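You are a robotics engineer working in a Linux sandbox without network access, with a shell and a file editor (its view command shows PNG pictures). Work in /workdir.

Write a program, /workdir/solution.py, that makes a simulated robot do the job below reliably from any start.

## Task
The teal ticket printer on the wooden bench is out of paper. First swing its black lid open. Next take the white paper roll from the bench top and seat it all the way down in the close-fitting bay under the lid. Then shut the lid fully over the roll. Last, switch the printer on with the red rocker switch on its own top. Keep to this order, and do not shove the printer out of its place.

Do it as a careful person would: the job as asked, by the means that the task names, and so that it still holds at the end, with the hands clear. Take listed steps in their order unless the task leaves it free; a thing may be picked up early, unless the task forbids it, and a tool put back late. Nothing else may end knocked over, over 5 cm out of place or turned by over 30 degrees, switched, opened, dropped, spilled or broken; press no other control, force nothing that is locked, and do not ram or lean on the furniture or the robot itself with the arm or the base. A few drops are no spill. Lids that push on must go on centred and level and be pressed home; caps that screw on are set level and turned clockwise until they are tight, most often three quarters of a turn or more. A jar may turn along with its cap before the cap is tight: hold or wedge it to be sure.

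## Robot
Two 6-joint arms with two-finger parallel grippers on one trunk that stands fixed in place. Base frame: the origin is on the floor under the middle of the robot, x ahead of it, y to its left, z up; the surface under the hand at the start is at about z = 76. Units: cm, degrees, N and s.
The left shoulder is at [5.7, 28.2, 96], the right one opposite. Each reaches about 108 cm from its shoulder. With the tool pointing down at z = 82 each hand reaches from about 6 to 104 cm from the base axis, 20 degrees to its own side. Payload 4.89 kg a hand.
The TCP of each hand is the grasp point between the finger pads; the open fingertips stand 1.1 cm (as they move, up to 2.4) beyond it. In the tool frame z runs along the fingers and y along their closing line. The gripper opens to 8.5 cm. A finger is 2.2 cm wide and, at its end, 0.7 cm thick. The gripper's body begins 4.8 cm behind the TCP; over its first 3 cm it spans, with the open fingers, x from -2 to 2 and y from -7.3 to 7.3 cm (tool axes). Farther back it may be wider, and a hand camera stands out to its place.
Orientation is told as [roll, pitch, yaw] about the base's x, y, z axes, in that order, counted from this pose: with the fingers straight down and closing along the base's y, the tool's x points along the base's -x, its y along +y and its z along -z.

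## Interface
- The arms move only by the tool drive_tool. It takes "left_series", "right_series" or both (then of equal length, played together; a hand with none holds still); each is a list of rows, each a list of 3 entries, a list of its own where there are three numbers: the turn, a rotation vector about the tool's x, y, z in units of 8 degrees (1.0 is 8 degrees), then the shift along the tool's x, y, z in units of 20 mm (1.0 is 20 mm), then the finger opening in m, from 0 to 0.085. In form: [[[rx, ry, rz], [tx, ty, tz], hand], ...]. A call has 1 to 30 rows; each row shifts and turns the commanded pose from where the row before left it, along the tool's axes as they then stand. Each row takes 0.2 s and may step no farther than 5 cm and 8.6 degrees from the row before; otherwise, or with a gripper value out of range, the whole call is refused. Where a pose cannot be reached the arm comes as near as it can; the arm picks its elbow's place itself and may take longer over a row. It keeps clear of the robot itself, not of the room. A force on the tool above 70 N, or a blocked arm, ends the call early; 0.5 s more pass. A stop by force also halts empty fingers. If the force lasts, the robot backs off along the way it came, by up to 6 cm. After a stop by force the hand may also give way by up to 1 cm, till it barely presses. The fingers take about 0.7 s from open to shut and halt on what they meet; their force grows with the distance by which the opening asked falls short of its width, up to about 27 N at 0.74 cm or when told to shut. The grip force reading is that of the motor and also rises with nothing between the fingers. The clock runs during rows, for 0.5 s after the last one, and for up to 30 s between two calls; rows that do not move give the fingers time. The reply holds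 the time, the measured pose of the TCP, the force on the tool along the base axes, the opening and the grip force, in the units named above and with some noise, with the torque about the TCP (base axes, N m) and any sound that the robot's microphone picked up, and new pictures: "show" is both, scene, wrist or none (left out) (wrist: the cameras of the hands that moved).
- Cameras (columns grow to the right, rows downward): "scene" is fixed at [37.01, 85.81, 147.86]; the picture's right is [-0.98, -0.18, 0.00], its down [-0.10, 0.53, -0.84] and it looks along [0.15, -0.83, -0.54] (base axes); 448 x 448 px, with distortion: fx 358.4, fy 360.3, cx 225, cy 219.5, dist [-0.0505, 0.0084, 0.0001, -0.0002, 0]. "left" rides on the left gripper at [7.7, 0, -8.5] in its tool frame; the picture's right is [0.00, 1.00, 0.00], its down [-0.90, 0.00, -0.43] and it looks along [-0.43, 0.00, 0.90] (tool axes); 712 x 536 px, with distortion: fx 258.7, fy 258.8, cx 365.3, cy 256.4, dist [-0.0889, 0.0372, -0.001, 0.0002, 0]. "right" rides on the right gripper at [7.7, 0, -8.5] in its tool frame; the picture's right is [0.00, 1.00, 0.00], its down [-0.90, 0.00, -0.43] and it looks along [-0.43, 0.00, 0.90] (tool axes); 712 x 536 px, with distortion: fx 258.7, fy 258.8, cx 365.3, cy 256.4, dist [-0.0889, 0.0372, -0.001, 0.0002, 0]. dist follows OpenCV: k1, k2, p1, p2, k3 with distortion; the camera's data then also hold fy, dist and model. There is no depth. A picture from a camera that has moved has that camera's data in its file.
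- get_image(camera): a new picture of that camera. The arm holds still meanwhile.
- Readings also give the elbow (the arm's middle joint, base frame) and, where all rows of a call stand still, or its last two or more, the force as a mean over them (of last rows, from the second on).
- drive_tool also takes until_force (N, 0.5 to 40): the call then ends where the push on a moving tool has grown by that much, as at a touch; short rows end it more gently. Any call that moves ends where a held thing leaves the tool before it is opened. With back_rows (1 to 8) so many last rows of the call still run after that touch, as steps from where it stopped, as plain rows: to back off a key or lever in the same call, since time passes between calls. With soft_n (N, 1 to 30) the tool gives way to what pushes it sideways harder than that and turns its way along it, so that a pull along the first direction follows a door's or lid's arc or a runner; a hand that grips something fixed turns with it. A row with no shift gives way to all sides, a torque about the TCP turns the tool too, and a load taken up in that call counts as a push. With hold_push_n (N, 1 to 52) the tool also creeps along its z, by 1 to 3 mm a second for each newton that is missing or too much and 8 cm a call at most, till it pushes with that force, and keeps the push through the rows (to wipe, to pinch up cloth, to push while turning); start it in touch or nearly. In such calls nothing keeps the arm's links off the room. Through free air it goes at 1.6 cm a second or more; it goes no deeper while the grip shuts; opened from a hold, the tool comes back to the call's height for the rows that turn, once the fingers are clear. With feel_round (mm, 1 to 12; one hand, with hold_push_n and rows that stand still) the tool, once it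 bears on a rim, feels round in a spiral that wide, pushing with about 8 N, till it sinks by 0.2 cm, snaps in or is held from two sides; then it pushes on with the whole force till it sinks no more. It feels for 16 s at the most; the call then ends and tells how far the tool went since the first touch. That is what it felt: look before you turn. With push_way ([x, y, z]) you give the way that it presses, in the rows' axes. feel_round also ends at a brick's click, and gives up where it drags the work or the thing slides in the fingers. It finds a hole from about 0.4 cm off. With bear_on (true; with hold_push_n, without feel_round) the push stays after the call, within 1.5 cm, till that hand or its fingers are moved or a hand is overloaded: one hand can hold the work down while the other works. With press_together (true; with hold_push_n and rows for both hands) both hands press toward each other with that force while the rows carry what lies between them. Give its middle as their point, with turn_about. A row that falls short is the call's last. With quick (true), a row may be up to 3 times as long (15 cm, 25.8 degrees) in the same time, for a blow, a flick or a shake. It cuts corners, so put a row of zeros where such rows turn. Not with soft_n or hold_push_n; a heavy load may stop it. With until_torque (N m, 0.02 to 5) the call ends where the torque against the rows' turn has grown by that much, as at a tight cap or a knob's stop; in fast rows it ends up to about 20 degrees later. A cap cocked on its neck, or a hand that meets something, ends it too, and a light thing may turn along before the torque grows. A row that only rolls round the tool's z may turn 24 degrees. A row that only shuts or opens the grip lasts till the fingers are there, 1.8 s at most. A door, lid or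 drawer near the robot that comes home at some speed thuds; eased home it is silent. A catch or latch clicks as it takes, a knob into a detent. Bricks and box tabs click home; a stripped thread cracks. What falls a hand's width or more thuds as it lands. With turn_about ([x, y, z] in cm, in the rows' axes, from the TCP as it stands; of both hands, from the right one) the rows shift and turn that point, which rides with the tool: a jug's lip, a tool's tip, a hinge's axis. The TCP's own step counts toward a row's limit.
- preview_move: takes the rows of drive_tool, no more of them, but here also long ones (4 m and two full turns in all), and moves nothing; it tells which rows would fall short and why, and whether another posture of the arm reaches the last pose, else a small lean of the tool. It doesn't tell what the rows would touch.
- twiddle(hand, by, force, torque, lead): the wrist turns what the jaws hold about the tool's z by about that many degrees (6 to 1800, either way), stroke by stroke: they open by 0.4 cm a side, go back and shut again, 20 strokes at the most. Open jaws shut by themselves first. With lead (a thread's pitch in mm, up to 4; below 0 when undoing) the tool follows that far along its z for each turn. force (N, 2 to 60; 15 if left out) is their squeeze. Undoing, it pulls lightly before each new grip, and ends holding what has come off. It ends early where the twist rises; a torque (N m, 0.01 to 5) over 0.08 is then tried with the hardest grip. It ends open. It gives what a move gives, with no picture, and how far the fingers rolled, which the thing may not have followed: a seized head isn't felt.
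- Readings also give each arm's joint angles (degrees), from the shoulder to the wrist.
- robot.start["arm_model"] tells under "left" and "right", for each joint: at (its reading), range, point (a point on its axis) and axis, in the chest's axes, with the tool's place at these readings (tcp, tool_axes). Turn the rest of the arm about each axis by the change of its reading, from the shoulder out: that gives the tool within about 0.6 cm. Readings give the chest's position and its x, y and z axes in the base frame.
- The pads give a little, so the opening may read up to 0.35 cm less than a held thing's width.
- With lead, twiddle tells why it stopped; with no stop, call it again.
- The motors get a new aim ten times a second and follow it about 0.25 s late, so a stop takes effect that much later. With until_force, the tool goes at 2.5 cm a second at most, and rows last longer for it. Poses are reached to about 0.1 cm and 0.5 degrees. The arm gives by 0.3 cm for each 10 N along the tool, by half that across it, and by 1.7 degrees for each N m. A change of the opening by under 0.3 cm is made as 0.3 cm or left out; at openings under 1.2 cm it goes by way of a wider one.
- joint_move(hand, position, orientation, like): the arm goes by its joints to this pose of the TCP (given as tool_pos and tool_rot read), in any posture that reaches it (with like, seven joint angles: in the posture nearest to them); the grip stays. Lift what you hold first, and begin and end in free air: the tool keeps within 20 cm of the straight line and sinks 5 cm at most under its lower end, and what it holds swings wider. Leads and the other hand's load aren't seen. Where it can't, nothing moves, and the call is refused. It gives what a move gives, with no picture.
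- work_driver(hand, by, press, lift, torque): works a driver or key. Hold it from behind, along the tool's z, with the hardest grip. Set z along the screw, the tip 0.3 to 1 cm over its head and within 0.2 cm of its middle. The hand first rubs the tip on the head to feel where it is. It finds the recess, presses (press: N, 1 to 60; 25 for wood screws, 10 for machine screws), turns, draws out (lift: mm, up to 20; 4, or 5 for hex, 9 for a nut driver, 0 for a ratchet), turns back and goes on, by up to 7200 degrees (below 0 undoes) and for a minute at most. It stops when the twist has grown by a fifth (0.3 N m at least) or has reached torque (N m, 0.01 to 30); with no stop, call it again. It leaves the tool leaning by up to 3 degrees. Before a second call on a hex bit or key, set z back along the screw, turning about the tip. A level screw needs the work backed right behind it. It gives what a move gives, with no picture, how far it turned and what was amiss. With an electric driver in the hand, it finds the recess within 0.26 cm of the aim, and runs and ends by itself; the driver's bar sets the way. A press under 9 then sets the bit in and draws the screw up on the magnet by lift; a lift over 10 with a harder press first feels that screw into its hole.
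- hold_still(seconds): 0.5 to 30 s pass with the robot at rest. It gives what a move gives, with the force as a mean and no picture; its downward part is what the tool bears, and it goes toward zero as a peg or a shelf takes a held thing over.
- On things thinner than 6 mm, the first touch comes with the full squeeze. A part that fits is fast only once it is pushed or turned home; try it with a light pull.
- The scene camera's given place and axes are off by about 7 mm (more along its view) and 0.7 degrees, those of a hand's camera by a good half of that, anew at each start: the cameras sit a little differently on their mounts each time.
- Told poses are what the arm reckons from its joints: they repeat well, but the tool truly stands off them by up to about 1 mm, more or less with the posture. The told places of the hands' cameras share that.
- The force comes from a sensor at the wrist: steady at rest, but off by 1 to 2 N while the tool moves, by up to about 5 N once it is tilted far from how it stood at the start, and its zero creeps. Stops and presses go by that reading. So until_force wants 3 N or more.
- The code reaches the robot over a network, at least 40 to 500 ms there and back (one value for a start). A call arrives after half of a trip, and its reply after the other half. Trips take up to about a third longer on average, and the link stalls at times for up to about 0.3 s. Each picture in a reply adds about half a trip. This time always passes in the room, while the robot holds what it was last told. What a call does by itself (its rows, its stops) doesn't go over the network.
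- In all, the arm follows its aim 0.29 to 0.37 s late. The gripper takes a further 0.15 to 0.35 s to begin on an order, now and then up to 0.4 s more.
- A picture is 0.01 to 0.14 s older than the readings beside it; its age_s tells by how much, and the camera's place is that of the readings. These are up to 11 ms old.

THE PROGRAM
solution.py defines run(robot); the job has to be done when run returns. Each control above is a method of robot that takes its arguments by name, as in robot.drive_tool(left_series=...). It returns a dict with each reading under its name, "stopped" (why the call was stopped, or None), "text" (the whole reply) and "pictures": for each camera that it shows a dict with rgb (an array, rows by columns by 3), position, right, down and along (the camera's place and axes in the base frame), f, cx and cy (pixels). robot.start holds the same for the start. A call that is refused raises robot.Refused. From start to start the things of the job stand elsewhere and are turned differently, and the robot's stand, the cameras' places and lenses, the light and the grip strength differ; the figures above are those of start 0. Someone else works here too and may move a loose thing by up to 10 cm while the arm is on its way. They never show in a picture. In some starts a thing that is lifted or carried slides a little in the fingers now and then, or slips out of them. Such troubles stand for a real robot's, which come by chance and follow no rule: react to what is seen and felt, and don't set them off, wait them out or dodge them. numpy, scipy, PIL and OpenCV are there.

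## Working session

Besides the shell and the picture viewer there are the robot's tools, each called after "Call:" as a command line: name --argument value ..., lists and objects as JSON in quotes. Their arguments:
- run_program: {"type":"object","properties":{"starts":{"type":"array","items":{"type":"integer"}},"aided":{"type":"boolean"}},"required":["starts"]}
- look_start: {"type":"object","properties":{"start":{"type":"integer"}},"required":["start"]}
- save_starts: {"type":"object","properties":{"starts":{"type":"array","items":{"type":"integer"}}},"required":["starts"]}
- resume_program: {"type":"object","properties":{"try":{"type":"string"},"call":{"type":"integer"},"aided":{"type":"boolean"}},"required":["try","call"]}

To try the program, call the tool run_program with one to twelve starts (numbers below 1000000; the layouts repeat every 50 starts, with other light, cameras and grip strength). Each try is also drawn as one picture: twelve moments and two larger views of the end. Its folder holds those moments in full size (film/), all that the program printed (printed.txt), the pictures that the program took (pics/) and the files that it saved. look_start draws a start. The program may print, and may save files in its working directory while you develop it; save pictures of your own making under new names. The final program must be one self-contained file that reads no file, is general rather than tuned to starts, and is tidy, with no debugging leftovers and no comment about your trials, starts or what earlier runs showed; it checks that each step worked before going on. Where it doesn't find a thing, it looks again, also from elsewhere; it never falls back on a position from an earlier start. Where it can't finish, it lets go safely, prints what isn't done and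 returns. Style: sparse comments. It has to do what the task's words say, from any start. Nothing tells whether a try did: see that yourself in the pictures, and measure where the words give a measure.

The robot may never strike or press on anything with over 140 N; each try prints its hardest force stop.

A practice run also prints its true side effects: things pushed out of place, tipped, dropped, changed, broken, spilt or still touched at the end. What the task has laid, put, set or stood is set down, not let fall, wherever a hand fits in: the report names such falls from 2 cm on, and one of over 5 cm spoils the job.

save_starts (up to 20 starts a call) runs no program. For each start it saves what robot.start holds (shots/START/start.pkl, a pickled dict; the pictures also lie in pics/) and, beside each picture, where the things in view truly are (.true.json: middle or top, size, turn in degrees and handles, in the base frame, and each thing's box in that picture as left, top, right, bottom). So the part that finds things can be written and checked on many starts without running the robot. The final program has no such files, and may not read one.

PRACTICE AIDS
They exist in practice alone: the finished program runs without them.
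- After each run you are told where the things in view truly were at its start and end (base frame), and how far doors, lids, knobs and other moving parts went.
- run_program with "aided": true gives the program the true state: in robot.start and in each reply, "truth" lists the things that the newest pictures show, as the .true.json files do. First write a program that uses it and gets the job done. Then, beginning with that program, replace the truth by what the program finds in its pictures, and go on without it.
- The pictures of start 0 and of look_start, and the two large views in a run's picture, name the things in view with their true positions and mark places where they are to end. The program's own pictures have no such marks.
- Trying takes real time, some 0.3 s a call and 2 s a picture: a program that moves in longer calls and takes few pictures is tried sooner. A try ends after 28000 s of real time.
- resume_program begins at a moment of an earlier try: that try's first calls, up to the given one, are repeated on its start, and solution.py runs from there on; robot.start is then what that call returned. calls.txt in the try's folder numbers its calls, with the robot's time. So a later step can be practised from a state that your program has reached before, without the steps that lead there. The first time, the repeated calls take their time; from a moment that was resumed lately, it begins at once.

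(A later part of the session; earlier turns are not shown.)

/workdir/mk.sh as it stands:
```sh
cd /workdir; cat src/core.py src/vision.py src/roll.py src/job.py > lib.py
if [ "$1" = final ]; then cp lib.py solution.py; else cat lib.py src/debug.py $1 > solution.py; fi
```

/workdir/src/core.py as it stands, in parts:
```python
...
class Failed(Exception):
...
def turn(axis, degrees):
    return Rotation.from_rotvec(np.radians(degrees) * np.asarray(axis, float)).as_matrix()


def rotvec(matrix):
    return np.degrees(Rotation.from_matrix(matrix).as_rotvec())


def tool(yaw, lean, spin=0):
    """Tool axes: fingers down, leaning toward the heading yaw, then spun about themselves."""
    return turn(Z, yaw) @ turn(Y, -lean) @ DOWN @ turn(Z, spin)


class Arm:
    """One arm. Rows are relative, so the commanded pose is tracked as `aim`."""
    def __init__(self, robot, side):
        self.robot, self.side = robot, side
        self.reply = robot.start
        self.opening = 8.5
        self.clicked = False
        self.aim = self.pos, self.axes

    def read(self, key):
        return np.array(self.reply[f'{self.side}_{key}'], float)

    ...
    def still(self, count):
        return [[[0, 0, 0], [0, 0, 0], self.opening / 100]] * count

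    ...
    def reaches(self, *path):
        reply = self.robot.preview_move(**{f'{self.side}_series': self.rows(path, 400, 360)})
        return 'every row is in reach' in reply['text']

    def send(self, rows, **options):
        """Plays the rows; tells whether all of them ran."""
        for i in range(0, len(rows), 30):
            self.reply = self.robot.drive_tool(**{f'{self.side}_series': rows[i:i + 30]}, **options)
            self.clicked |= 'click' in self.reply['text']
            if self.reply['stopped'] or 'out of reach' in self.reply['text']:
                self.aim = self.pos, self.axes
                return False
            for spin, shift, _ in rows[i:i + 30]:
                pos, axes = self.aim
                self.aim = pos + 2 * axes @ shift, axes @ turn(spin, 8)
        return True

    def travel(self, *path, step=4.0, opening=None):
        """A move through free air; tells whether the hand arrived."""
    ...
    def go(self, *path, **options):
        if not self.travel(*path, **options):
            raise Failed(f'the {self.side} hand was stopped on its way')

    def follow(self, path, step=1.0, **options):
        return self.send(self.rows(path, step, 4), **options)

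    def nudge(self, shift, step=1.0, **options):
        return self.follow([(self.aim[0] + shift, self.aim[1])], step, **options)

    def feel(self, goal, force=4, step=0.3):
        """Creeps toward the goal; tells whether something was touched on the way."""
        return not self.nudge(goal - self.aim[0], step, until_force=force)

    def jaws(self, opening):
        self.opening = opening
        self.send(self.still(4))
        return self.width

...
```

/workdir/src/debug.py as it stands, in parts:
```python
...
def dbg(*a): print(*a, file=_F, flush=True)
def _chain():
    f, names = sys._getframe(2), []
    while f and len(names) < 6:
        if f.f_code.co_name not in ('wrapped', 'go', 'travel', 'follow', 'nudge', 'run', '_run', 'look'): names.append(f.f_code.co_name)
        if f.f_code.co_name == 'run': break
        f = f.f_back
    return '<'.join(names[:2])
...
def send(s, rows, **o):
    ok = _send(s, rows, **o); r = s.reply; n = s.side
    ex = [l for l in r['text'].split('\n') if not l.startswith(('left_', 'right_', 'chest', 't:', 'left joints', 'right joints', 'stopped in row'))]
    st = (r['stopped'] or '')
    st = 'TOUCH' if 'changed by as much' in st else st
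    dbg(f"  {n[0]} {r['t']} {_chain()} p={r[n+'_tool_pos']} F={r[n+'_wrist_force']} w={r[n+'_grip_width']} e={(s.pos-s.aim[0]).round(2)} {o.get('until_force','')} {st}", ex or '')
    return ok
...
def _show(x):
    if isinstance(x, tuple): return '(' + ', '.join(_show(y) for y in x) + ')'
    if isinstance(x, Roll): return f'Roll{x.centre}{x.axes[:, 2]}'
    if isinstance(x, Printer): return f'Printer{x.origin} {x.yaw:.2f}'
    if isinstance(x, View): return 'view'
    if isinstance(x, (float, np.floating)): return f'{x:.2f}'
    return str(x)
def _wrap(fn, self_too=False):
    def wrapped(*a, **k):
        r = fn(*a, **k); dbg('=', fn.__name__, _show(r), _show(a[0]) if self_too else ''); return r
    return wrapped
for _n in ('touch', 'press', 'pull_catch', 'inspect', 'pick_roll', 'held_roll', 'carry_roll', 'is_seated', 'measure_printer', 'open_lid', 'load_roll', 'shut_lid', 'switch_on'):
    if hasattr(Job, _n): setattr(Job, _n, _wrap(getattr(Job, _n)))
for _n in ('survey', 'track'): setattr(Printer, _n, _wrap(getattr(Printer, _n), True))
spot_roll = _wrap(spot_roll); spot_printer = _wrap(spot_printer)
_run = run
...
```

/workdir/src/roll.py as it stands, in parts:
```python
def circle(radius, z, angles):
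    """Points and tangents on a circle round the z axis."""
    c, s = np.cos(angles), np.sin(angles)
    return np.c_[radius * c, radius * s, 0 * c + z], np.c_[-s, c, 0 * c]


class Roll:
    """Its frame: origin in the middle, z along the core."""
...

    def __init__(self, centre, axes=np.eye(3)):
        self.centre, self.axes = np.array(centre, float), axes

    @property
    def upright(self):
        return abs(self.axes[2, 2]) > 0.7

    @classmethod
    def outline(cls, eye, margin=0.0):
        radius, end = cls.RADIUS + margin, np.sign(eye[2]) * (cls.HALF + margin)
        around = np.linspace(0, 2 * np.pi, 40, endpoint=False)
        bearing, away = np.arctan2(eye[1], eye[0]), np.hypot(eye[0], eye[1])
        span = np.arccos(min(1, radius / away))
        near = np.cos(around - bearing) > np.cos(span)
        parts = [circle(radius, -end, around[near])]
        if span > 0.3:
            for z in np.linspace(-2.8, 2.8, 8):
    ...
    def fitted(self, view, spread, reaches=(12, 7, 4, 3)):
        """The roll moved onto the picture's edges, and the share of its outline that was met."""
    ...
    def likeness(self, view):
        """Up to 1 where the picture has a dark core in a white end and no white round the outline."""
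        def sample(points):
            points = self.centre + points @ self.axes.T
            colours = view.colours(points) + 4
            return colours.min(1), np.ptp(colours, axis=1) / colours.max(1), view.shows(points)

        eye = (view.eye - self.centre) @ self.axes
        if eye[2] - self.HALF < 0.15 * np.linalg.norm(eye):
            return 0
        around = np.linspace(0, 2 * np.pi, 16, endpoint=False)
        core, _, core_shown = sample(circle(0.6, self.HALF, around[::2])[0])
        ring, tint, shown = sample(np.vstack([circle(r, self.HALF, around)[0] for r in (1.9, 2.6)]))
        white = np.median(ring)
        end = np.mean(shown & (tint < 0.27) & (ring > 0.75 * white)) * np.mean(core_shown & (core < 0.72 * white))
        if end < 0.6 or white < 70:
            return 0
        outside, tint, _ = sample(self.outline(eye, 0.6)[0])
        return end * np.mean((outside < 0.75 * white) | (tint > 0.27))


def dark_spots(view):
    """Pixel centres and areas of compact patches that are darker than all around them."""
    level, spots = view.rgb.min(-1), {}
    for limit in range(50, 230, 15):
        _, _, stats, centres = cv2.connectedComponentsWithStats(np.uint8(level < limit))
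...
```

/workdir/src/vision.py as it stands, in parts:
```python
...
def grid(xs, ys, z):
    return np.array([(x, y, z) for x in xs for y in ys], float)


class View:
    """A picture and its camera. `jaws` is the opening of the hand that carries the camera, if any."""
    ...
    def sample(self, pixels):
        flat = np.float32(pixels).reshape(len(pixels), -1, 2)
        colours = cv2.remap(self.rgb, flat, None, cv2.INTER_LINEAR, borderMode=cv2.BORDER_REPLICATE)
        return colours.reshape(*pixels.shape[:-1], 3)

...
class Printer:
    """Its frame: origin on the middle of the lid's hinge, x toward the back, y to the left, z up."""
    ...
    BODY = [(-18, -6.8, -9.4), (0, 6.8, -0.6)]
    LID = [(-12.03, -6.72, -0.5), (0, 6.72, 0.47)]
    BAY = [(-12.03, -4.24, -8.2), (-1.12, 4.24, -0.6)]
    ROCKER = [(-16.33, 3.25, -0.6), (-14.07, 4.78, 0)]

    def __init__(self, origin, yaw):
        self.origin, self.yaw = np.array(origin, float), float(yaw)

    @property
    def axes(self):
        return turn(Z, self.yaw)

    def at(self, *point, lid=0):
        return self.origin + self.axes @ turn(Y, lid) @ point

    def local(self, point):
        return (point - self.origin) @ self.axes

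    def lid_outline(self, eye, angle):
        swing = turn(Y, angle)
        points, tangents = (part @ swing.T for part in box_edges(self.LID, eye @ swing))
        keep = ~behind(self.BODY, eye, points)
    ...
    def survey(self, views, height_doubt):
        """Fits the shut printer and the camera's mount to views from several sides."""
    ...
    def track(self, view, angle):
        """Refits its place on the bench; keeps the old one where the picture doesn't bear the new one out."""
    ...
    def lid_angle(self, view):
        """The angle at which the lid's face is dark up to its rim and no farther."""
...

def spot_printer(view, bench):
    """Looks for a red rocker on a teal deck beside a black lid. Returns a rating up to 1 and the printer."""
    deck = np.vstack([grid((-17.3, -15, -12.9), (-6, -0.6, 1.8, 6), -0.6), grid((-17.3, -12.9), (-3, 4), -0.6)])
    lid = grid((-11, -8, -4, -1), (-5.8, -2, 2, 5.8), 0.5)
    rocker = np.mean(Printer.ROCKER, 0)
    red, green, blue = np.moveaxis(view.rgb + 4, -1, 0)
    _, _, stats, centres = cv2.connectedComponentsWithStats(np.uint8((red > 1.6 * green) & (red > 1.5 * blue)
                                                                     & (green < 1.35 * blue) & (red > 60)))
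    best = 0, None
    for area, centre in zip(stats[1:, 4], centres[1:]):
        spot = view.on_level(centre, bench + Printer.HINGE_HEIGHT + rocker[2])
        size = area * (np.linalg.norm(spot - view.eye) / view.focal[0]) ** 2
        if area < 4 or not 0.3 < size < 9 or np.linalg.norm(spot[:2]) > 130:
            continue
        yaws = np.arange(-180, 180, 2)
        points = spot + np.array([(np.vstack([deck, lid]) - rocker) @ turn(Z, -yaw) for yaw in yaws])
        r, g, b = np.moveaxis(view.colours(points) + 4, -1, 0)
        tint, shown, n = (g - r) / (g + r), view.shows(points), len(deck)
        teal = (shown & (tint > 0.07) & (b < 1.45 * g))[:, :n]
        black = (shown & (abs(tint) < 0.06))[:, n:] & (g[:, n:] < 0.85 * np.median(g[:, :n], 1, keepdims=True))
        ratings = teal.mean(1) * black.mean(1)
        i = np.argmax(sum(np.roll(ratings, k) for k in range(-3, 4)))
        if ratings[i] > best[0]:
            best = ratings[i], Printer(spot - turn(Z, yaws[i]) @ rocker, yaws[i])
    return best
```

View /workdir/v/m.png

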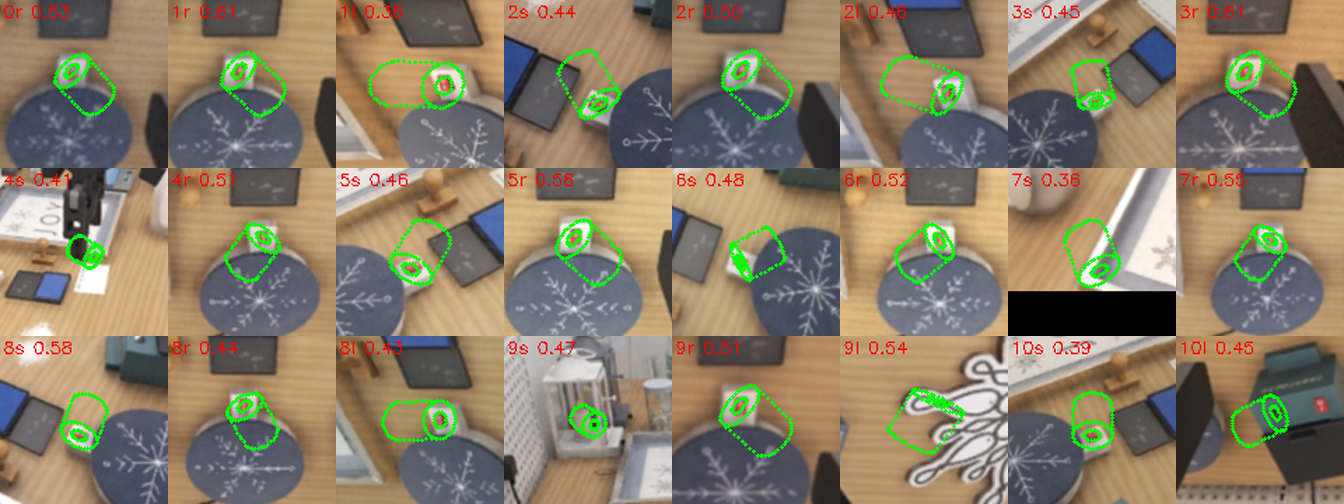

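```bash
cd /workdir && python - <<'E'
s=open('src/roll.py').read()
s=s.replace("""        outside, tint, _ = sample(self.outline(eye, 0.6)[0])
        return end * np.mean((outside < 0.75 * white) | (tint > 0.27))
""","""        outside, tint, _ = sample(self.outline(eye, 0.6)[0])
        apart = np.mean((outside < 0.75 * white) | (tint > 0.27))
        if self.upright:
            return end * apart
        facing = np.arctan2(eye[1], eye[0]) + np.array([-0.6, 0, 0.6])
        side, tint, _ = sample(np.vstack([circle(self.RADIUS, z, facing)[0] for z in (-2.4, 0, 2.4)]))
        return end * apart * np.mean((side > 0.8 * white) & (tint < 0.27)) ** 2
""")
s=s.replace("""    @classmethod
    def outline(""","""    @property
    def floor(self):
        return self.centre[2] - (self.HALF if self.upright else self.RADIUS)

    @classmethod
    def outline(""")
open('src/roll.py','w').write(s)
s=open('src/vision.py').read()
s=s.replace("def spot_printer(view, bench):","def spot_printer(view, bench, angle=0):")
s=s.replace("lid = grid((-11, -8, -4, -1), (-5.8, -2, 2, 5.8), 0.5)","lid = grid((-11, -8, -4, -1), (-5.8, -2, 2, 5.8), 0.5) @ turn(Y, -angle)")
open('src/vision.py','w').write(s)
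E
cat > src/job.py <<'E'


LOOKOUTS = [((50, 20, 110), 0, 15), ((45, 10, 110), -80, 20), ((70, 15, 112), 0, 20),
            ((42, -18, 112), -70, 25), ((70, -12, 112), -30, 20), ((45, 35, 110), 50, 20)]
STANDBY = np.array([55, -15, 120.0]), tool(30, 55)
PARKED = np.array([48, -12, 156.0]), tool(20, 60)
LEFT_FLANK = np.array([6, 42, 0.0])
OPEN, AJAR = 99, 20
ROLL_LEAN = 25
LID_SPOT, DECK_SPOT, ON_SPOT = (-9.3, 0, 0.5), (-16.2, 0.4, -0.6), (-14.4, 4, 0)
BAY_FLOOR = (-6.9, 0, -8.2)


def bearing(vector):
    return np.degrees(np.arctan2(vector[1], vector[0]))


def on_fingertip(point, axes):
    """The TCP's place when the lowest corner of the shut fingers is on the point."""
    return point - axes @ [-1.1 * np.sign(axes[2, 0]), 0, 2.4]


def backed(pose, distance):
    pos, axes = pose
    return pos - distance * axes[:, 2], axes


def grasps(roll):
    """Poses that grip the roll, the best first. A lying one is gripped so that a quarter turn stands it up."""
    outward = bearing(roll.centre - LEFT_FLANK)
    if roll.upright:
        return [(roll.centre + turn(Z, outward + swerve) @ [-0.3, 0, height], tool(outward + swerve, lean))
                for lean, height in ((ROLL_LEAN, 2.9), (45, 1.8)) for swerve in (0, 35, -35)]
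    ends = sorted([roll.axes[:, 2], -roll.axes[:, 2]], key=lambda end: -end @ turn(Z, outward)[:, 0])
    return [(roll.centre + 1.5 * end + 0.2 * Z, tool(bearing(end), -45)) for end in ends]


class Job:
    """The left hand does the work; the right one holds the printer down while its catch is pulled open."""

    def __init__(self, robot):
        self.robot = robot
        self.hand, self.helper = Arm(robot, 'left'), Arm(robot, 'right')
        self.first_views = [View(picture, None if camera == 'scene' else 8.5)
                            for camera, picture in robot.start['pictures'].items()]
        self.mount = np.zeros(6)
        self.bench = 76.0
        self.lid = 0
        self.printer = self.overview = self.roll = self.grip = None

    # Looking

    def look(self, *path, **options):
        if path:
            self.hand.go(*path, **options)
        return View(self.hand.picture(), self.hand.width, self.mount)

    def views_around(self):
        yield View(self.robot.get_image(camera='scene')['pictures']['scene'])
        for pos, yaw, lean in LOOKOUTS:
            pose = np.array(pos, float), tool(yaw, lean)
            if self.hand.reaches(pose):
                yield self.look(pose, opening=8.5)

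    def facing(self, lean):
        return tool(self.printer.yaw, lean, 180)

    def sideways(self, lean):
        return tool(self.printer.yaw - 90, lean)

    def hub(self):
        """A pose over the printer from which the wrist can turn to all others."""
        return self.printer.at(-15, 0, 13), self.sideways(15)

    def find_printer(self):
        for view in itertools.chain(self.first_views, self.views_around()):
            rating, self.printer = spot_printer(view, self.bench)
            if rating > 0.3 and self.measure_printer():
                return
        raise Failed('the printer was not found')

    def measure_printer(self):
        front = self.printer.at(-17, 0, 11), tool(self.printer.yaw, 10)
        if not self.hand.reaches(front):
            return False
        views = [self.look(front)]
        rating, self.printer = spot_printer(views[0], self.bench)
        if rating < 0.3:
            return False
        printer = self.printer
        views.append(self.look((printer.at(-10, -3, 9), self.sideways(15))))
        views.append(self.look((printer.at(-18, 0, 11), self.facing(15))))
        if printer.survey(views, 0.5)[1] < 0.6:
            self.hand.go(self.hub())
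            return False
        printer.origin[2] += self.touch(LID_SPOT, self.facing(15))
        self.hand.nudge(3 * Z)
        self.bench = printer.origin[2] - Printer.HINGE_HEIGHT
        self.mount, _ = printer.survey(views, 0.01)
        return True

    def inspect(self, *path):
        """Looks down on the printer from in front, for its place and its lid's angle."""
        for _ in range(3):
            self.overview = view = self.look(*path, (self.printer.at(-15, 0, 18), self.facing(25)), opening=8.5)
            if self.printer.track(view, self.printer.lid_angle(view)[0]) > 0.75:
                self.lid, _ = self.printer.lid_angle(view)
                return
            rating, printer = max((spot_printer(view, self.bench, angle) for angle in (0, OPEN)), key=rating_of)
            if rating > 0.3:
                self.printer, path = printer, ()
        raise Failed('the printer is no longer seen')

    # Touching

    def touch(self, spot, axes):
        """Feels for a spot on the printer with shut fingers; returns how much higher it is than expected."""
        hand, pos = self.hand, on_fingertip(self.printer.at(*spot), axes)
        hand.go((pos + 4 * Z, axes), opening=0)
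        hand.go((pos + 1.2 * Z, axes), step=1.5)
        if not hand.feel(pos - 1.5 * Z, 3, 0.2):
            raise Failed('the printer is not felt where it was seen')
        return hand.pos[2] - pos[2]

    def press(self, spot, axes, home):
        """Presses a spot harder and harder, till a light touch finds that it stays down at the height `home`."""
        hand, pos = self.hand, on_fingertip(self.printer.at(*spot), axes)
        forces = [6, 9, 12, 16, 22, 28, 34, 40]
        while (height := self.touch(spot, axes)) > home and forces:
            while forces and hand.pos[2] > pos[2] + home:
                hand.nudge(-4 * Z, 0.2, until_force=forces.pop(0))
        hand.nudge(4 * Z, 2)
        return height <= home

    # The lid

    def pinch(self, angle, back=0.0, up=0.0):
        """The pose that holds the lid's tab at this angle of the lid."""
        axes = self.facing(np.interp(angle, [40, 97], [15, 45]))
        return self.printer.at(-11.55, 0, 1.8, lid=angle) - axes @ [-0.6 - up, 0, 1.64 + back], axes

    def straddle_tab(self, angle):
        """Returns the lid's angle then: over a raised lid the fingers reach across its edge and draw it in."""
        hand = self.hand
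        if angle < 60:
            hand.go(self.pinch(angle, 3), opening=6, step=2)
            hand.follow([self.pinch(angle)], 0.5, until_force=6)
            return angle
        beyond = min(angle + 3, 101)
        hand.go(self.pinch(beyond, 5, 0.9), opening=6)
        hand.follow([self.pinch(beyond, 0, 0.9)], 0.5, until_force=6)
        hand.follow([self.pinch(angle - 5)], 0.4, until_force=8)
        return angle - 5

    def grip_tab(self):
        return abs(self.hand.jaws(0) - 4) < 0.5

    def swing_lid(self, start, end):
        angles = np.linspace(start, end, int(abs(end - start) / 3.5) + 2)[1:]
        self.hand.follow([self.pinch(angle) for angle in angles], 1.2)

    def leave_tab(self):
        hand = self.hand
        hand.jaws(6)
        hand.go((hand.pos + hand.axes @ [0.7, 0, -2], hand.axes), backed(hand.pose, 6), step=1.5)

    def hold_printer(self, force):
        helper, axes = self.helper, tool(self.printer.yaw + 40, 55)
        pos = on_fingertip(self.printer.at(*DECK_SPOT), axes)
        helper.go(backed((pos + 2 * Z, axes), 10), opening=0)
        helper.go((pos + Z, axes), step=2)
        if not helper.feel(pos - Z):
            raise Failed('the printer is not felt where it was seen')
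        helper.send(helper.still(5), hold_push_n=force, push_way=(axes.T @ -Z).tolist(), bear_on=True)

    def release_printer(self):
        helper = self.helper
        helper.nudge(5 * Z, 2)
        helper.aim = helper.pose
        helper.go(backed(helper.pose, 15), STANDBY)

    def pull_catch(self):
        """Lifts the tab a degree at a time till the lid comes along. Returns its angle, or 0."""
        hand = self.hand
        for angle in range(1, 16):
            if not hand.follow([self.pinch(angle)]) or hand.width < 3.4:
                break
            if angle > 2 and hand.pos[2] > self.pinch(angle)[0][2] - 0.25:
                return angle
        return 0

    def open_lid(self):
        for push in (25, 35, 45, 45):
            latched = self.lid < AJAR
            angle = self.straddle_tab(0 if latched else self.lid)
            if latched:
                self.hold_printer(push)
            if self.grip_tab():
                angle = self.pull_catch() if latched else angle
                if angle:
                    self.swing_lid(angle, OPEN)
            self.leave_tab()
            if latched:
                self.release_printer()
            self.inspect()
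            if self.lid > OPEN - 7:
                self.helper.go(PARKED)
                return
        raise Failed('the lid does not open')

    def shut_lid(self):
        for _ in range(4):
            if self.lid > AJAR:
                angle = self.straddle_tab(self.lid)
                if self.grip_tab():
                    self.swing_lid(angle, 3.5)
                self.leave_tab()
            elif self.press(LID_SPOT, self.facing(15), 0.12):
                return
            self.inspect()
        raise Failed('the lid does not shut')

    # The roll

    def see_roll(self, view):
        """The roll standing or lying on the bench or standing on the printer, or None."""
        def on_printer(point):
            x, y, _ = self.printer.local(point)
            return -18 < x < 0 and abs(y) < 7

        def on_bench(point):
            return 5 < point[0] < 115 and abs(point[1]) < 80 and not on_printer(point)

        deck = self.printer.at(*DECK_SPOT)[2]
        for place in ((self.bench, on_bench), (deck, on_printer), (self.bench, on_bench, True)):
            rating, roll = spot_roll(view, *place)
            if rating > 0.55:
                return roll
        return None

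    def find_roll(self, views):
        for view in itertools.chain(views, self.views_around()):
            if roll := self.see_roll(view):
                return roll
        raise Failed('the roll was not found')

    def pick_roll(self, roll, choice):
        """Closes in on the roll, looking again at each stage; tells whether it is in the hand."""
        hand, back = self.hand, 18
        for _ in range(9):
            if back == 18:
                options = [i for i, pose in enumerate(grasps(roll)) if hand.reaches(backed(pose, 18), pose)]
                if not options:
                    raise Failed('the roll is out of reach')
                option = options[choice % len(options)]
                hand.go(backed(grasps(roll)[option], 18), opening=8.5)
            elif not hand.follow([backed(grasps(roll)[option], back)], 0.5, until_force=5):
                break
            view = self.look()
            seen, share = roll.fitted(view, Roll.STANDING if roll.upright else Roll.LYING)
            if share < 0.7 or np.linalg.norm(seen.centre - roll.centre) > (3 if back == 18 else 0.7):
                roll = self.see_roll(view)
                if roll is None:
                    break
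                self.back_off()
                back = 18
            elif back:
                roll, back = seen, 6 if back == 18 else 0
            elif abs(hand.jaws(0) - 6.3) < 0.35:
                self.grip = (seen.centre - hand.pos) @ hand.axes, hand.axes.T @ seen.axes
                return True
            else:
                break
        self.back_off()
        return False

    def back_off(self):
        hand = self.hand
        hand.jaws(8.5)
        distance = (self.bench + 20 - hand.pos[2]) / -hand.axes[2, 2]
        if distance > 0:
            hand.go(backed(hand.pose, distance), step=2)

    def held_roll(self, view):
        """The roll as seen in the hand, or None, and how far it has slid."""
        hand, (offset, axes) = self.hand, self.grip
        gripped = hand.pos + hand.axes @ offset
        guesses = [Roll(gripped - slide * Z, hand.axes @ axes) for slide in (0, 0.7, 1.4, 2.1)]
        roll, share = max((guess.fitted(view, Roll.LOOSE) for guess in guesses), key=lambda fit: fit[1])
        return roll if share > 0.6 else None, gripped[2] - roll.centre[2]

    def carry(self, *path, step):
        return self.hand.travel(*path, step=step) and self.hand.width > 5.5

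    def staging(self, height):
        return np.r_[self.printer.at(-34, 0, 0)[:2], height]

    def fetch_roll(self):
        """Carries the roll low over the bench to the front of the printer, upright; tells whether it got there."""
        hand = self.hand
        lean = np.degrees(np.arctan2(-hand.axes[2, 0], -hand.axes[2, 2]))
        lying = lean < 0
        lifted = hand.pos + (5 if lying else 3.5) * Z
        return (self.carry((lifted, hand.axes), step=1)
                and self.carry((self.staging(lifted[2]), self.sideways(lean)), step=2.5)
                and (not lying or self.carry((hand.pos, self.sideways(lean + 90)), step=1)))

    def set_down(self):
        hand = self.hand
        hand.feel(hand.pos - 25 * Z, 5, 0.4)
        self.grip = None
        hand.jaws(6.9)

    def seat_roll(self):
        """Lowers the roll into the bay and lets it go there; tells whether it got down."""
        hand, printer, axes = self.hand, self.printer, self.sideways(ROLL_LEAN)
        roll, slide = self.held_roll(self.look())
        if roll is None or slide > 1 or np.linalg.norm(rotvec(axes.T @ hand.axes)) > 3:
            return False
        front, over = (printer.at(-27, 0.3, 8.5), axes), (printer.at(-6.9, 0.3, 8.5), axes)
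        if not self.carry(front, over, step=2):
            return False
        view = self.look()
        printer.track(view, self.lid)
        roll, _ = self.held_roll(view)
        if roll is not None:
            seat = printer.at(*BAY_FLOOR) + Roll.HALF * Z + hand.pos - roll.centre
            hand.go((np.r_[seat[:2], hand.pos[2]], axes), step=1)
            hand.feel(seat - Z, 6, 0.4)
            down = hand.pos[2] < seat[2] + 1.5
            if down:
                self.grip = None
                hand.jaws(6.9)
            hand.feel(hand.pos + (over[0][2] - hand.pos[2]) * Z, 8, 0.5)
            if down:
                return True
        self.carry(front, (self.staging(front[0][2]), axes), step=2)
        return False

    def is_seated(self):
        floor = self.printer.at(*BAY_FLOOR)
        rating, _ = spot_roll(self.overview, floor[2], lambda point: np.linalg.norm((point - floor)[:2]) < 3)
        return rating > 0.55

    def load_roll(self):
        hand, views, misses = self.hand, self.first_views, 0
        for _ in range(7):
            hand.go(self.hub())
            if not self.pick_roll(self.find_roll(views), misses):
                misses += 1
            elif not (self.fetch_roll() and self.seat_roll()) and hand.width > 5.5:
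                self.set_down()
            self.grip = None
            self.back_off()
            self.inspect(self.hub())
            if self.is_seated():
                return
            views = [self.overview]
        raise Failed('the roll could not be seated')

    # The switch

    def switch_on(self):
        """The rocker is on when its far end stands less than 0.6 cm over the deck."""
        axes = self.facing(30)
        deck = self.touch(DECK_SPOT, axes)
        self.hand.nudge(2.5 * Z)
        if not self.press(ON_SPOT, axes, deck):
            raise Failed('the rocker does not stay on')
        self.inspect()
        if self.lid > AJAR:
            raise Failed('the lid has come open again')

    def let_go(self):
        if self.grip is not None:
            self.set_down()
        for arm in (self.hand, self.helper):
            arm.aim = arm.pose
            if arm.width > 1:
                arm.jaws(min(arm.width + 0.6, 8.5))
            if arm.pos[2] < self.bench + 30:
                arm.feel(arm.pos + 10 * Z, 10, 0.5)


def run(robot):
    job = Job(robot)
    steps = [('find the printer', job.find_printer), ('open the lid', job.open_lid), ('seat the roll', job.load_roll),
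             ('shut the lid', job.shut_lid), ('switch the printer on', job.switch_on)]
    for i, (_, step) in enumerate(steps):
        try:
            step()
        except (Failed, robot.Refused) as trouble:
            print(f'Stopped: {trouble}. Not done: {", ".join(name for name, _ in steps[i:])}.')
            job.let_go()
            return
    print('The roll is seated, the lid shut and the printer on.')
E
python - <<'E'
s=open('/workdir/src/core.py').read()
s=s.replace("""    @property
    def force(self):
        return self.read('wrist_force')
""","""    @property
    def pose(self):
        return self.pos, self.axes
""").replace("self.aim = self.pos, self.axes","self.aim = self.pose").replace("        self.clicked = False\n","").replace("            self.clicked |= 'click' in self.reply['text']\n","")
s=s.replace("def tool(yaw","def rating_of(found):\n    return found[0]\n\n\ndef tool(yaw")
open('/workdir/src/core.py','w').write(s)
s=open('/workdir/src/debug.py').read()
s=s.replace("'carry_roll', ","'fetch_roll', 'seat_roll', 'set_down', 'find_roll', ").replace("'run', '_run', 'look')","'run', '_run', 'look', 'carry', 'send', 'send2')")
s=s.replace("spot_roll = _wrap(spot_roll)","_fitted = Roll.fitted\ndef fitted(s, *a):\n    r = _fitted(s, *a)\n    if sys._getframe(1).f_code.co_name == 'pick_roll': dbg('= fit', _show(r))\n    return r\nRoll.fitted = fitted\nspot_roll = _wrap(spot_roll)")
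s=s.replace("dbg('=', fn.__name__, _show(r),","dbg('=', fn.__name__, a[0].lid if fn.__name__ == 'inspect' else _show(r),")
open('/workdir/src/debug.py','w').write(s)
E
sh mk.sh && python t_ly.py && grep -h '= track' runs/015_*/dbg.txt | awk '{printf $3" "}' 
```

```text
2
1.00 1.00 0.83 0.99 1.00 1.00 1.00 0.99 0.82 1.00 1.00 1.00 1.00 0.98 0.81 0.99 0.98 1.00 1.00 1.00 0.81 1.00 1.00 1.00 1.00 1.00 0.83 1.00 1.00 1.00 1.00 1.00 0.83 1.00 1.00 0.96 1.00 1.00 0.83 1.00 1.00 1.00 1.00 1.00 0.81 1.00 1.00 1.00 0.99 1.00 0.82 1.00 0.97 1.00 1.00 1.00 0.81 1.00 1.00 1.00 1.00 1.00 0.82 1.00 0.95 1.00 1.00 1.00 0.80 1.00 1.00 1.00 
```

```bash
cd /workdir && python - <<'E'
s=open('src/job.py').read()
a=s.index("    def set_down(self):");b=s.index("    # The switch")
s=s[:a]+'''    def set_down(self):
        hand = self.hand
        hand.feel(hand.pos - 25 * Z, 5, 0.4)
        self.grip = None
        hand.jaws(6.9)

    def seat_roll(self):
        """Lowers the roll into the bay, if it still sits well in the hand; tells whether it was left there."""
        hand, printer, axes = self.hand, self.printer, self.sideways(ROLL_LEAN)
        roll, slide = self.held_roll(self.look())
        if roll is None or slide > 1 or np.linalg.norm(rotvec(axes.T @ hand.axes)) > 3:
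            return False
        over = printer.at(-6.9, 0.3, 8.5)
        if not self.carry((printer.at(-27, 0.3, 8.5), axes), (over, axes), step=2):
            return False
        view = self.look()
        printer.track(view, self.lid)
        roll, _ = self.held_roll(view)
        if roll is None:
            return False
        seat = printer.at(*BAY_FLOOR) + Roll.HALF * Z + hand.pos - roll.centre
        if not self.carry((np.r_[seat[:2], over[2]], axes), step=1):
            return False
        hand.feel(seat - Z, 6, 0.4)
        down = hand.pos[2] < seat[2] + 1.5
        if down:
            self.grip = None
            hand.jaws(6.9)
        hand.feel(np.r_[hand.pos[:2], over[2]], 8, 0.5)
        return down

    def is_seated(self):
        floor = self.printer.at(*BAY_FLOOR)
        rating, _ = spot_roll(self.overview, floor[2], lambda point: np.linalg.norm((point - floor)[:2]) < 3)
        lying = (Roll(self.printer.at(x, 0, BAY_FLOOR[2] + Roll.RADIUS), self.printer.axes @ turn(axis, 90))
                 for x in (-8, -6.6, -5.2) for axis in (X, Y))
        return rating > 0.55 or any(roll.fitted(self.overview, Roll.LYING)[1] > 0.8 for roll in lying)

    def load_roll(self):
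        hand, views, misses = self.hand, self.first_views, 0
        for _ in range(7):
            hand.go(self.hub())
            if not self.pick_roll(self.find_roll(views), misses):
                misses += 1
            elif not (self.fetch_roll() and self.seat_roll()) and self.grip_roll():
                hand.go((self.staging(hand.pos[2]), hand.axes), step=2)
                self.set_down()
            self.grip = None
            self.back_off()
            views = [self.look()]
            self.inspect(self.hub())
            if self.is_seated():
                return
            views.append(self.overview)
        raise Failed('the roll could not be seated')

'''+s[b:]
s=s.replace("""            elif abs(hand.jaws(0) - 6.3) < 0.35:
""","""            elif self.grip_roll():
""").replace("""            else:
                break
        self.back_off()
        return False
""","""            else:
                break
        return False

    def grip_roll(self):
        return abs(self.hand.jaws(0) - 6.3) < 0.35
""")
open('src/job.py','w').write(s)
E
cat > src/harness.py <<'E'


# ---- practice-only fault injection ----
import os
SCEN = os.environ.get('X') or 'SCENARIOS'
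rng = np.random.default_rng()
scen = rng.choice(SCEN.split(',')); dbg('SCEN', scen); state = dict(n=0, done=False)
_carry = Job.carry
def carry(s, *path, step):
    h = s.hand; k = state['n']; state['n'] += 1
    if not state['done'] and scen in ('drop1', 'drop2') and k == int(scen[-1]):
        state['done'] = True
        rows = h.rows(path, step, 7.5); cut = int(len(rows) * rng.uniform(.15, .9)); dbg('DROP at', cut, len(rows))
        h.send(rows[:cut] + [[r[0], r[1], .072] for r in rows[cut:cut + 3]]); h.jaws(0); h.aim = h.pose
        return False
    if not state['done'] and scen == 'lay' and k == 1:
        state['done'] = True
        hd = rng.uniform(-150, 0); p = np.array([rng.uniform(38, 58), s.printer.origin[1] + rng.uniform(-25, -5), 88])
        h.go((p, tool(hd, 25))); h.go((p, tool(hd, -65))); s.set_down(); h.jaws(8.5); h.go((h.pos + 14 * Z, h.axes), (h.pos + 20 * Z, tool(hd, 25))); h.jaws(0)
        dbg('LAID', hd, p); return False
    return _carry(s, *path, step=step)
Job.carry = carry
if scen.startswith('move'):
    a = rng.uniform(0, 6.28); D = np.array([np.cos(a), np.sin(a), 0]) * rng.uniform(2, 10); dbg('MOVE', D)
    _find = Job.find_roll; _fit2 = Roll.fitted; state['fake'] = int(scen[-1])
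    def find_roll(s, views):
        r = _find(s, views)
        if not state['done']:
            state['done'] = True; v = s.look((np.array([45, 10, 110.]), tool(-80, 20))); r = s.see_roll(v) or r; r.centre += D
        return r
    def fitted(s, *a):
        if sys._getframe(1).f_code.co_name != 'pick_roll': return _fit2(s, *a)
        state['fake'] -= 1
        r = (s, 1.0) if state['fake'] >= 0 else _fit2(s, *a); dbg('= fit', _show(r)); return r
    Job.find_roll = find_roll; Roll.fitted = fitted
E
cat > hk.sh <<'E'
cd /workdir; sed "s/SCENARIOS/$1/" src/harness.py > /tmp/h.py; sh mk.sh /tmp/h.py
E
cat > summ.py <<'E'
import sys,glob,re
for d in sorted(glob.glob(f'runs/{sys.argv[1]}_*'),key=lambda d:int(d.split('start')[1])):
    t=open(d+'/dbg.txt').read()
    g=lambda p:','.join(re.findall(p,t))
    print(d[9:],g(r'SCEN (.*)'),'pop',g(r'= pull_catch (\d+)'),'ang',g(r'= inspect (\d+)'),'fit',g(r'= fit .*, (\S+)\)'),'|',g(r'= (?:pick|fetch|seat)_roll (.)'),'slide',g(r'= held_roll .*, (\S+)\)'),'touch',g(r'= touch (\S+)'),'F',g(r'press<.* (\d+) TOUCH'),'|',g(r"heard: (?!click')([^']*)"),g(r'(stopped.{60})'),'TB' if 'Traceback' in t else '')
E
sh hk.sh lay,drop2,lay,drop2,drop1,move1,move2; python -c "import lib"
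```

```text
(no output)
```

Call:
run_program --starts '[77,78,79,80,81,82]' --aided true

```text
start 77: the program ran to its end; ended at 19 s after 22 calls; force stops 1, the hardest at 102 N; side effects: none; picture: runs/016_start77/film.png
truly, at the start (base frame, cm): printer lid middle [93.8, 9.6, 85.4], turned to -0.0 degrees (shut 0.0, open 100.0); ticket roll middle [39.1, -29.7, 79.4], turned 70.0 degrees; printer switch middle [84.0, 11.1, 85.0], turned to 9.0 degrees (shut 9.0, open -9.0); stock card middle [57.5, -25.0, 76.0], turned -87.0 degrees; ink pad middle [70.0, -18.0, 76.8], turned -90.0 degrees; rubber stamp middle [72.0, -29.5, 79.9], turned 0.0 degrees
truly, at the end (base frame, cm): printer lid middle [93.8, 9.6, 85.4], turned to -0.0 degrees (shut 0.0, open 100.0); ticket roll middle [39.1, -29.7, 79.4], turned 70.0 degrees; printer switch middle [84.0, 11.1, 85.0], turned to 9.0 degrees (shut 9.0, open -9.0); stock card middle [57.5, -25.0, 76.0], turned -87.0 degrees; ink pad middle [70.0, -18.0, 76.8], turned -90.0 degrees; rubber stamp middle [72.0, -29.5, 79.9], turned 0.0 degrees; turntable switch middle [81.9, -18.0, 78.8], turned to 9.0 degrees (shut 9.0, open -9.0)
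truly, parts that move: printer lid turns from 0 (shut) to 100 (open) degrees: -0 at the start, -0 to -0 on the way, -0 at the end; printer switch turns from 9 (shut) to -9 (open) degrees: 9 at the start, 9 to 9 on the way, 9 at the end; print key slides from 0 (shut) to 2 (open) mm: -0 at the start, -0 to -0 on the way, -0 at the end; turntable switch turns from 9 (shut) to -9 (open) degrees: 9 at the start, 9 to 9 on the way, 9 at the end
Stopped: the left hand was stopped on its way. Not done: find the printer, open the lid, seat the roll, shut the lid, switch the printer on.

start 78: the program ran to its end; ended at 205 s after 151 calls; force stops 0; side effects: none; picture: runs/016_start78/film.png
truly, at the start (base frame, cm): printer lid middle [93.8, 19.6, 85.4], turned to -0.0 degrees (shut 0.0, open 100.0); ticket roll middle [47.5, -19.8, 79.4], turned -96.0 degrees; printer switch middle [84.0, 21.1, 85.0], turned to 9.0 degrees (shut 9.0, open -9.0); stock card middle [57.5, -15.0, 76.0], turned -87.0 degrees; small glitter penguin middle [39.1, -45.0, 88.6], turned -90.0 degrees; rubber stamp middle [72.0, -19.5, 79.9], turned 0.0 degrees; ink pad middle [70.0, -8.0, 76.8], turned -90.0 degrees
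truly, at the end (base frame, cm): printer lid middle [94.0, 19.7, 85.4], turned to -0.0 degrees (shut 0.0, open 100.0); printer switch middle [84.2, 21.2, 85.0], turned to -9.0 degrees (shut 9.0, open -9.0); print key middle [86.1, 14.4, 84.9], slid to -0.0 (shut 0.0, open 0.2); ticket printer middle [89.8, 18.5, 80.4], turned -75.0 degrees; ticket printer plug middle [113.8, 18.5, 90.0], turned -90.0 degrees; ticket printer cord middle [107.5, 18.1, 80.8]; data cable middle [95.4, 37.3, 76.5]; turntable switch middle [81.9, -8.0, 78.8], turned to 9.0 degrees (shut 9.0, open -9.0); turntable plate middle [95.0, -8.0, 80.0], turned to -0.0 degrees (shut 0.0, open 360.0); display turntable middle [92.5, -8.0, 77.7], turned -90.0 degrees; ink pad middle [70.0, -8.0, 76.8], turned -90.0 degrees; price checker plug middle [113.8, 46.0, 90.0], turned -90.0 degrees; price checker switch middle [104.2, 50.5, 80.7], turned to 9.0 degrees (shut 9.0, open -9.0)
truly, parts that move: printer lid turns from 0 (shut) to 100 (open) degrees: -0 at the start, -0 to 100 on the way, -0 at the end; printer switch turns from 9 (shut) to -9 (open) degrees: 9 at the start, -9 to 9 on the way, -9 at the end; print key slides from 0 (shut) to 2 (open) mm: -0 at the start, -0 to -0 on the way, -0 at the end; turntable switch turns from 9 (shut) to -9 (open) degrees: 9 at the start, 9 to 9 on the way, 9 at the end; turntable plate turns from 0 (shut) to 360 (open) degrees: -0 at the start, -0 to -0 on the way, -0 at the end; price checker switch turns from 9 (shut) to -9 (open) degrees: 9 at the start, 9 to 9 on the way, 9 at the end
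The roll is seated, the lid shut and the printer on.

start 79: the program ran to its end; ended at 239 s after 167 calls; force stops 0; side effects: none; picture: runs/016_start79/film.png
truly, at the start (base frame, cm): printer lid middle [88.8, 19.6, 85.4], turned to -0.0 degrees (shut 0.0, open 100.0); ticket roll middle [40.5, -21.7, 79.4], turned -131.0 degrees; printer switch middle [79.0, 21.1, 85.0], turned to 9.0 degrees (shut 9.0, open -9.0); stock card middle [52.5, -15.0, 76.0], turned -87.0 degrees; rubber stamp middle [67.0, -19.5, 79.9], turned 0.0 degrees; ink pad middle [65.0, -8.0, 76.8], turned -90.0 degrees; turntable switch middle [76.9, -8.0, 78.8], turned to 9.0 degrees (shut 9.0, open -9.0); print key middle [80.9, 14.4, 84.9], slid to -0.0 (shut 0.0, open 0.2)
truly, at the end (base frame, cm): printer lid middle [88.8, 19.6, 85.4], turned to -0.0 degrees (shut 0.0, open 100.0); ticket roll middle [88.1, 19.4, 80.6], turned -14.0 degrees; printer switch middle [79.1, 21.1, 85.0], turned to -9.0 degrees (shut 9.0, open -9.0); print key middle [80.9, 14.4, 84.9], slid to -0.0 (shut 0.0, open 0.2); ticket printer middle [84.7, 18.5, 80.4], turned -75.0 degrees; ticket printer plug middle [108.8, 18.5, 90.0], turned -90.0 degrees; ticket printer cord middle [102.4, 18.0, 80.8]; data cable middle [90.4, 37.3, 76.5]; turntable switch middle [76.9, -8.0, 78.8], turned to 9.0 degrees (shut 9.0, open -9.0); turntable plate middle [90.0, -8.0, 80.0], turned to -0.0 degrees (shut 0.0, open 360.0); display turntable middle [87.5, -8.0, 77.7], turned -90.0 degrees; ink pad middle [65.0, -8.0, 76.8], turned -90.0 degrees; price checker plug middle [108.8, 46.0, 90.0], turned -90.0 degrees; price checker switch middle [99.2, 50.5, 80.7], turned to 9.0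 degrees (shut 9.0, open -9.0)
truly, parts that move: printer lid turns from 0 (shut) to 100 (open) degrees: -0 at the start, -0 to 99.8 on the way, -0 at the end; printer switch turns from 9 (shut) to -9 (open) degrees: 9 at the start, -9 to 9 on the way, -9 at the end; turntable switch turns from 9 (shut) to -9 (open) degrees: 9 at the start, 9 to 9 on the way, 9 at the end; print key slides from 0 (shut) to 2 (open) mm: -0 at the start, -0 to -0 on the way, -0 at the end; turntable plate turns from 0 (shut) to 360 (open) degrees: -0 at the start, -0 to -0 on the way, -0 at the end; price checker switch turns from 9 (shut) to -9 (open) degrees: 9 at the start, 9 to 9 on the way, 9 at the end
The roll is seated, the lid shut and the printer on.

start 80: the program ran to its end; ended at 26 s after 32 calls; force stops 0; side effects: none; picture: runs/016_start80/film.png
truly, at the start (base frame, cm): printer lid middle [88.8, 19.6, 85.4], turned to -0.0 degrees (shut 0.0, open 100.0); ticket roll middle [34.6, -23.5, 79.4], turned -33.0 degrees; printer switch middle [79.0, 21.1, 85.0], turned to 9.0 degrees (shut 9.0, open -9.0); print key middle [80.9, 14.4, 84.9], slid to -0.0 (shut 0.0, open 0.2); rubber stamp middle [67.0, -19.5, 79.9], turned 0.0 degrees; stock card middle [52.5, -15.0, 76.0], turned -87.0 degrees; ink pad middle [65.0, -8.0, 76.8], turned -90.0 degrees; ticket printer middle [84.6, 18.5, 80.4], turned -75.0 degrees; turntable switch middle [76.9, -8.0, 78.8], turned to 9.0 degrees (shut 9.0, open -9.0)
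truly, at the end (base frame, cm): printer lid middle [88.8, 19.6, 85.4], turned to -0.0 degrees (shut 0.0, open 100.0); ticket roll middle [34.6, -23.5, 79.4], turned -33.0 degrees; printer switch middle [79.0, 21.1, 85.0], turned to 9.0 degrees (shut 9.0, open -9.0); rubber stamp middle [67.0, -19.5, 79.9], turned 0.0 degrees; stock card middle [52.5, -15.0, 76.0], turned -87.0 degrees; ink pad middle [65.0, -8.0, 76.8], turned -90.0 degrees; turntable switch middle [76.9, -8.0, 78.8], turned to 9.0 degrees (shut 9.0, open -9.0)
truly, parts that move: printer lid turns from 0 (shut) to 100 (open) degrees: -0 at the start, -0 to -0 on the way, -0 at the end; printer switch turns from 9 (shut) to -9 (open) degrees: 9 at the start, 9 to 9 on the way, 9 at the end; print key slides from 0 (shut) to 2 (open) mm: -0 at the start, -0 to -0 on the way, -0 at the end; turntable switch turns from 9 (shut) to -9 (open) degrees: 9 at the start, 9 to 9 on the way, 9 at the end; turntable plate turns from 0 (shut) to 360 (open) degrees: -0 at the start, -0 to -0 on the way, -0 at the end; price checker switch turns from 9 (shut) to -9 (open) degrees: 9 at the start, 9 to 9 on the way, 9 at the end
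Stopped: the printer was not found. Not done: find the printer, open the lid, seat the roll, shut the lid, switch the printer on.

start 81: the program ran to its end; ended at 177 s after 141 calls; force stops 0; side effects: none; picture: runs/016_start81/film.png
truly, at the start (base frame, cm): printer lid middle [88.8, 14.6, 85.4], turned to -0.0 degrees (shut 0.0, open 100.0); ticket roll middle [45.4, -9.1, 79.4], turned -153.0 degrees; printer switch middle [79.0, 16.1, 85.0], turned to 9.0 degrees (shut 9.0, open -9.0); stock card middle [52.5, -20.0, 76.0], turned -87.0 degrees; ink pad middle [65.0, -13.0, 76.8], turned -90.0 degrees; rubber stamp middle [67.0, -24.5, 79.9], turned 0.0 degrees
truly, at the end (base frame, cm): printer lid middle [88.9, 14.8, 85.4], turned to -0.0 degrees (shut 0.0, open 100.0); ticket roll middle [90.3, 15.3, 80.4], turned 104.0 degrees; printer switch middle [79.1, 16.2, 85.0], turned to -9.0 degrees (shut 9.0, open -9.0); print key middle [81.0, 9.4, 84.9], slid to -0.0 (shut 0.0, open 0.2); ticket printer middle [84.7, 13.6, 80.4], turned -74.0 degrees; ticket printer plug middle [108.8, 13.5, 90.0], turned -90.0 degrees; ticket printer cord middle [102.5, 13.2, 80.8]; data cable middle [90.3, 32.4, 76.5]; turntable switch middle [76.9, -13.0, 78.8], turned to 9.0 degrees (shut 9.0, open -9.0); turntable plate middle [90.0, -13.0, 80.0], turned to -0.0 degrees (shut 0.0, open 360.0); display turntable middle [87.5, -13.0, 77.7], turned -90.0 degrees; ink pad middle [65.0, -13.0, 76.8], turned -90.0 degrees; price checker plug middle [108.8, 41.0, 90.0], turned -90.0 degrees; price checker switch middle [99.2, 45.5, 80.7], turned to 9.0 degrees (shut 9.0, open -9.0)
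truly, parts that move: printer lid turns from 0 (shut) to 100 (open) degrees: -0 at the start, -0 to 98.6 on the way, -0 at the end; printer switch turns from 9 (shut) to -9 (open) degrees: 9 at the start, -9 to 9 on the way, -9 at the end; print key slides from 0 (shut) to 2 (open) mm: -0 at the start, -0 to -0 on the way, -0 at the end; turntable switch turns from 9 (shut) to -9 (open) degrees: 9 at the start, 9 to 9 on the way, 9 at the end; turntable plate turns from 0 (shut) to 360 (open) degrees: -0 at the start, -0 to -0 on the way, -0 at the end; price checker switch turns from 9 (shut) to -9 (open) degrees: 9 at the start, 9 to 9 on the way, 9 at the end
The roll is seated, the lid shut and the printer on.

start 82: the program ran to its end; ended at 245 s after 143 calls; force stops 0; side effects: none; picture: runs/016_start82/film.png
truly, at the start (base frame, cm): printer lid middle [88.8, 14.6, 85.4], turned to -0.0 degrees (shut 0.0, open 100.0); ticket roll middle [30.1, -9.1, 79.4], turned 60.0 degrees; printer switch middle [79.0, 16.1, 85.0], turned to 9.0 degrees (shut 9.0, open -9.0); ink pad middle [65.0, -13.0, 76.8], turned -90.0 degrees; stock card middle [52.5, -20.0, 76.0], turned -87.0 degrees; rubber stamp middle [67.0, -24.5, 79.9], turned 0.0 degrees; turntable switch middle [76.9, -13.0, 78.8], turned to 9.0 degrees (shut 9.0, open -9.0); print key middle [80.9, 9.4, 84.9], slid to -0.0 (shut 0.0, open 0.2)
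truly, at the end (base frame, cm): printer lid middle [88.8, 14.6, 85.4], turned to -0.0 degrees (shut 0.0, open 100.0); ticket roll middle [88.0, 14.4, 80.6], turned 50.0 degrees; printer switch middle [79.1, 16.1, 85.0], turned to -9.0 degrees (shut 9.0, open -9.0); print key middle [80.9, 9.4, 84.9], slid to -0.0 (shut 0.0, open 0.2); ticket printer middle [84.7, 13.5, 80.4], turned -75.0 degrees; ticket printer plug middle [108.8, 13.5, 90.0], turned -90.0 degrees; ticket printer cord middle [102.4, 13.0, 80.9]; data cable middle [90.4, 32.3, 76.5]; turntable switch middle [76.9, -13.0, 78.8], turned to 9.0 degrees (shut 9.0, open -9.0); turntable plate middle [90.0, -13.0, 80.0], turned to -0.0 degrees (shut 0.0, open 360.0); display turntable middle [87.5, -13.0, 77.7], turned -90.0 degrees; ink pad middle [65.0, -13.0, 76.8], turned -90.0 degrees; price checker plug middle [108.8, 41.0, 90.0], turned -90.0 degrees; price checker switch middle [99.2, 45.5, 80.7], turned to 9.0 degrees (shut 9.0, open -9.0)
truly, parts that move: printer lid turns from 0 (shut) to 100 (open) degrees: -0 at the start, -0 to 98.6 on the way, -0 at the end; printer switch turns from 9 (shut) to -9 (open) degrees: 9 at the start, -9 to 9 on the way, -9 at the end; turntable switch turns from 9 (shut) to -9 (open) degrees: 9 at the start, 9 to 9 on the way, 9 at the end; print key slides from 0 (shut) to 2 (open) mm: -0 at the start, -0 to -0 on the way, -0 at the end; turntable plate turns from 0 (shut) to 360 (open) degrees: -0 at the start, -0 to -0 on the way, -0 at the end; price checker switch turns from 9 (shut) to -9 (open) degrees: 9 at the start, 9 to 9 on the way, 9 at the end
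The roll is seated, the lid shut and the printer on.
```

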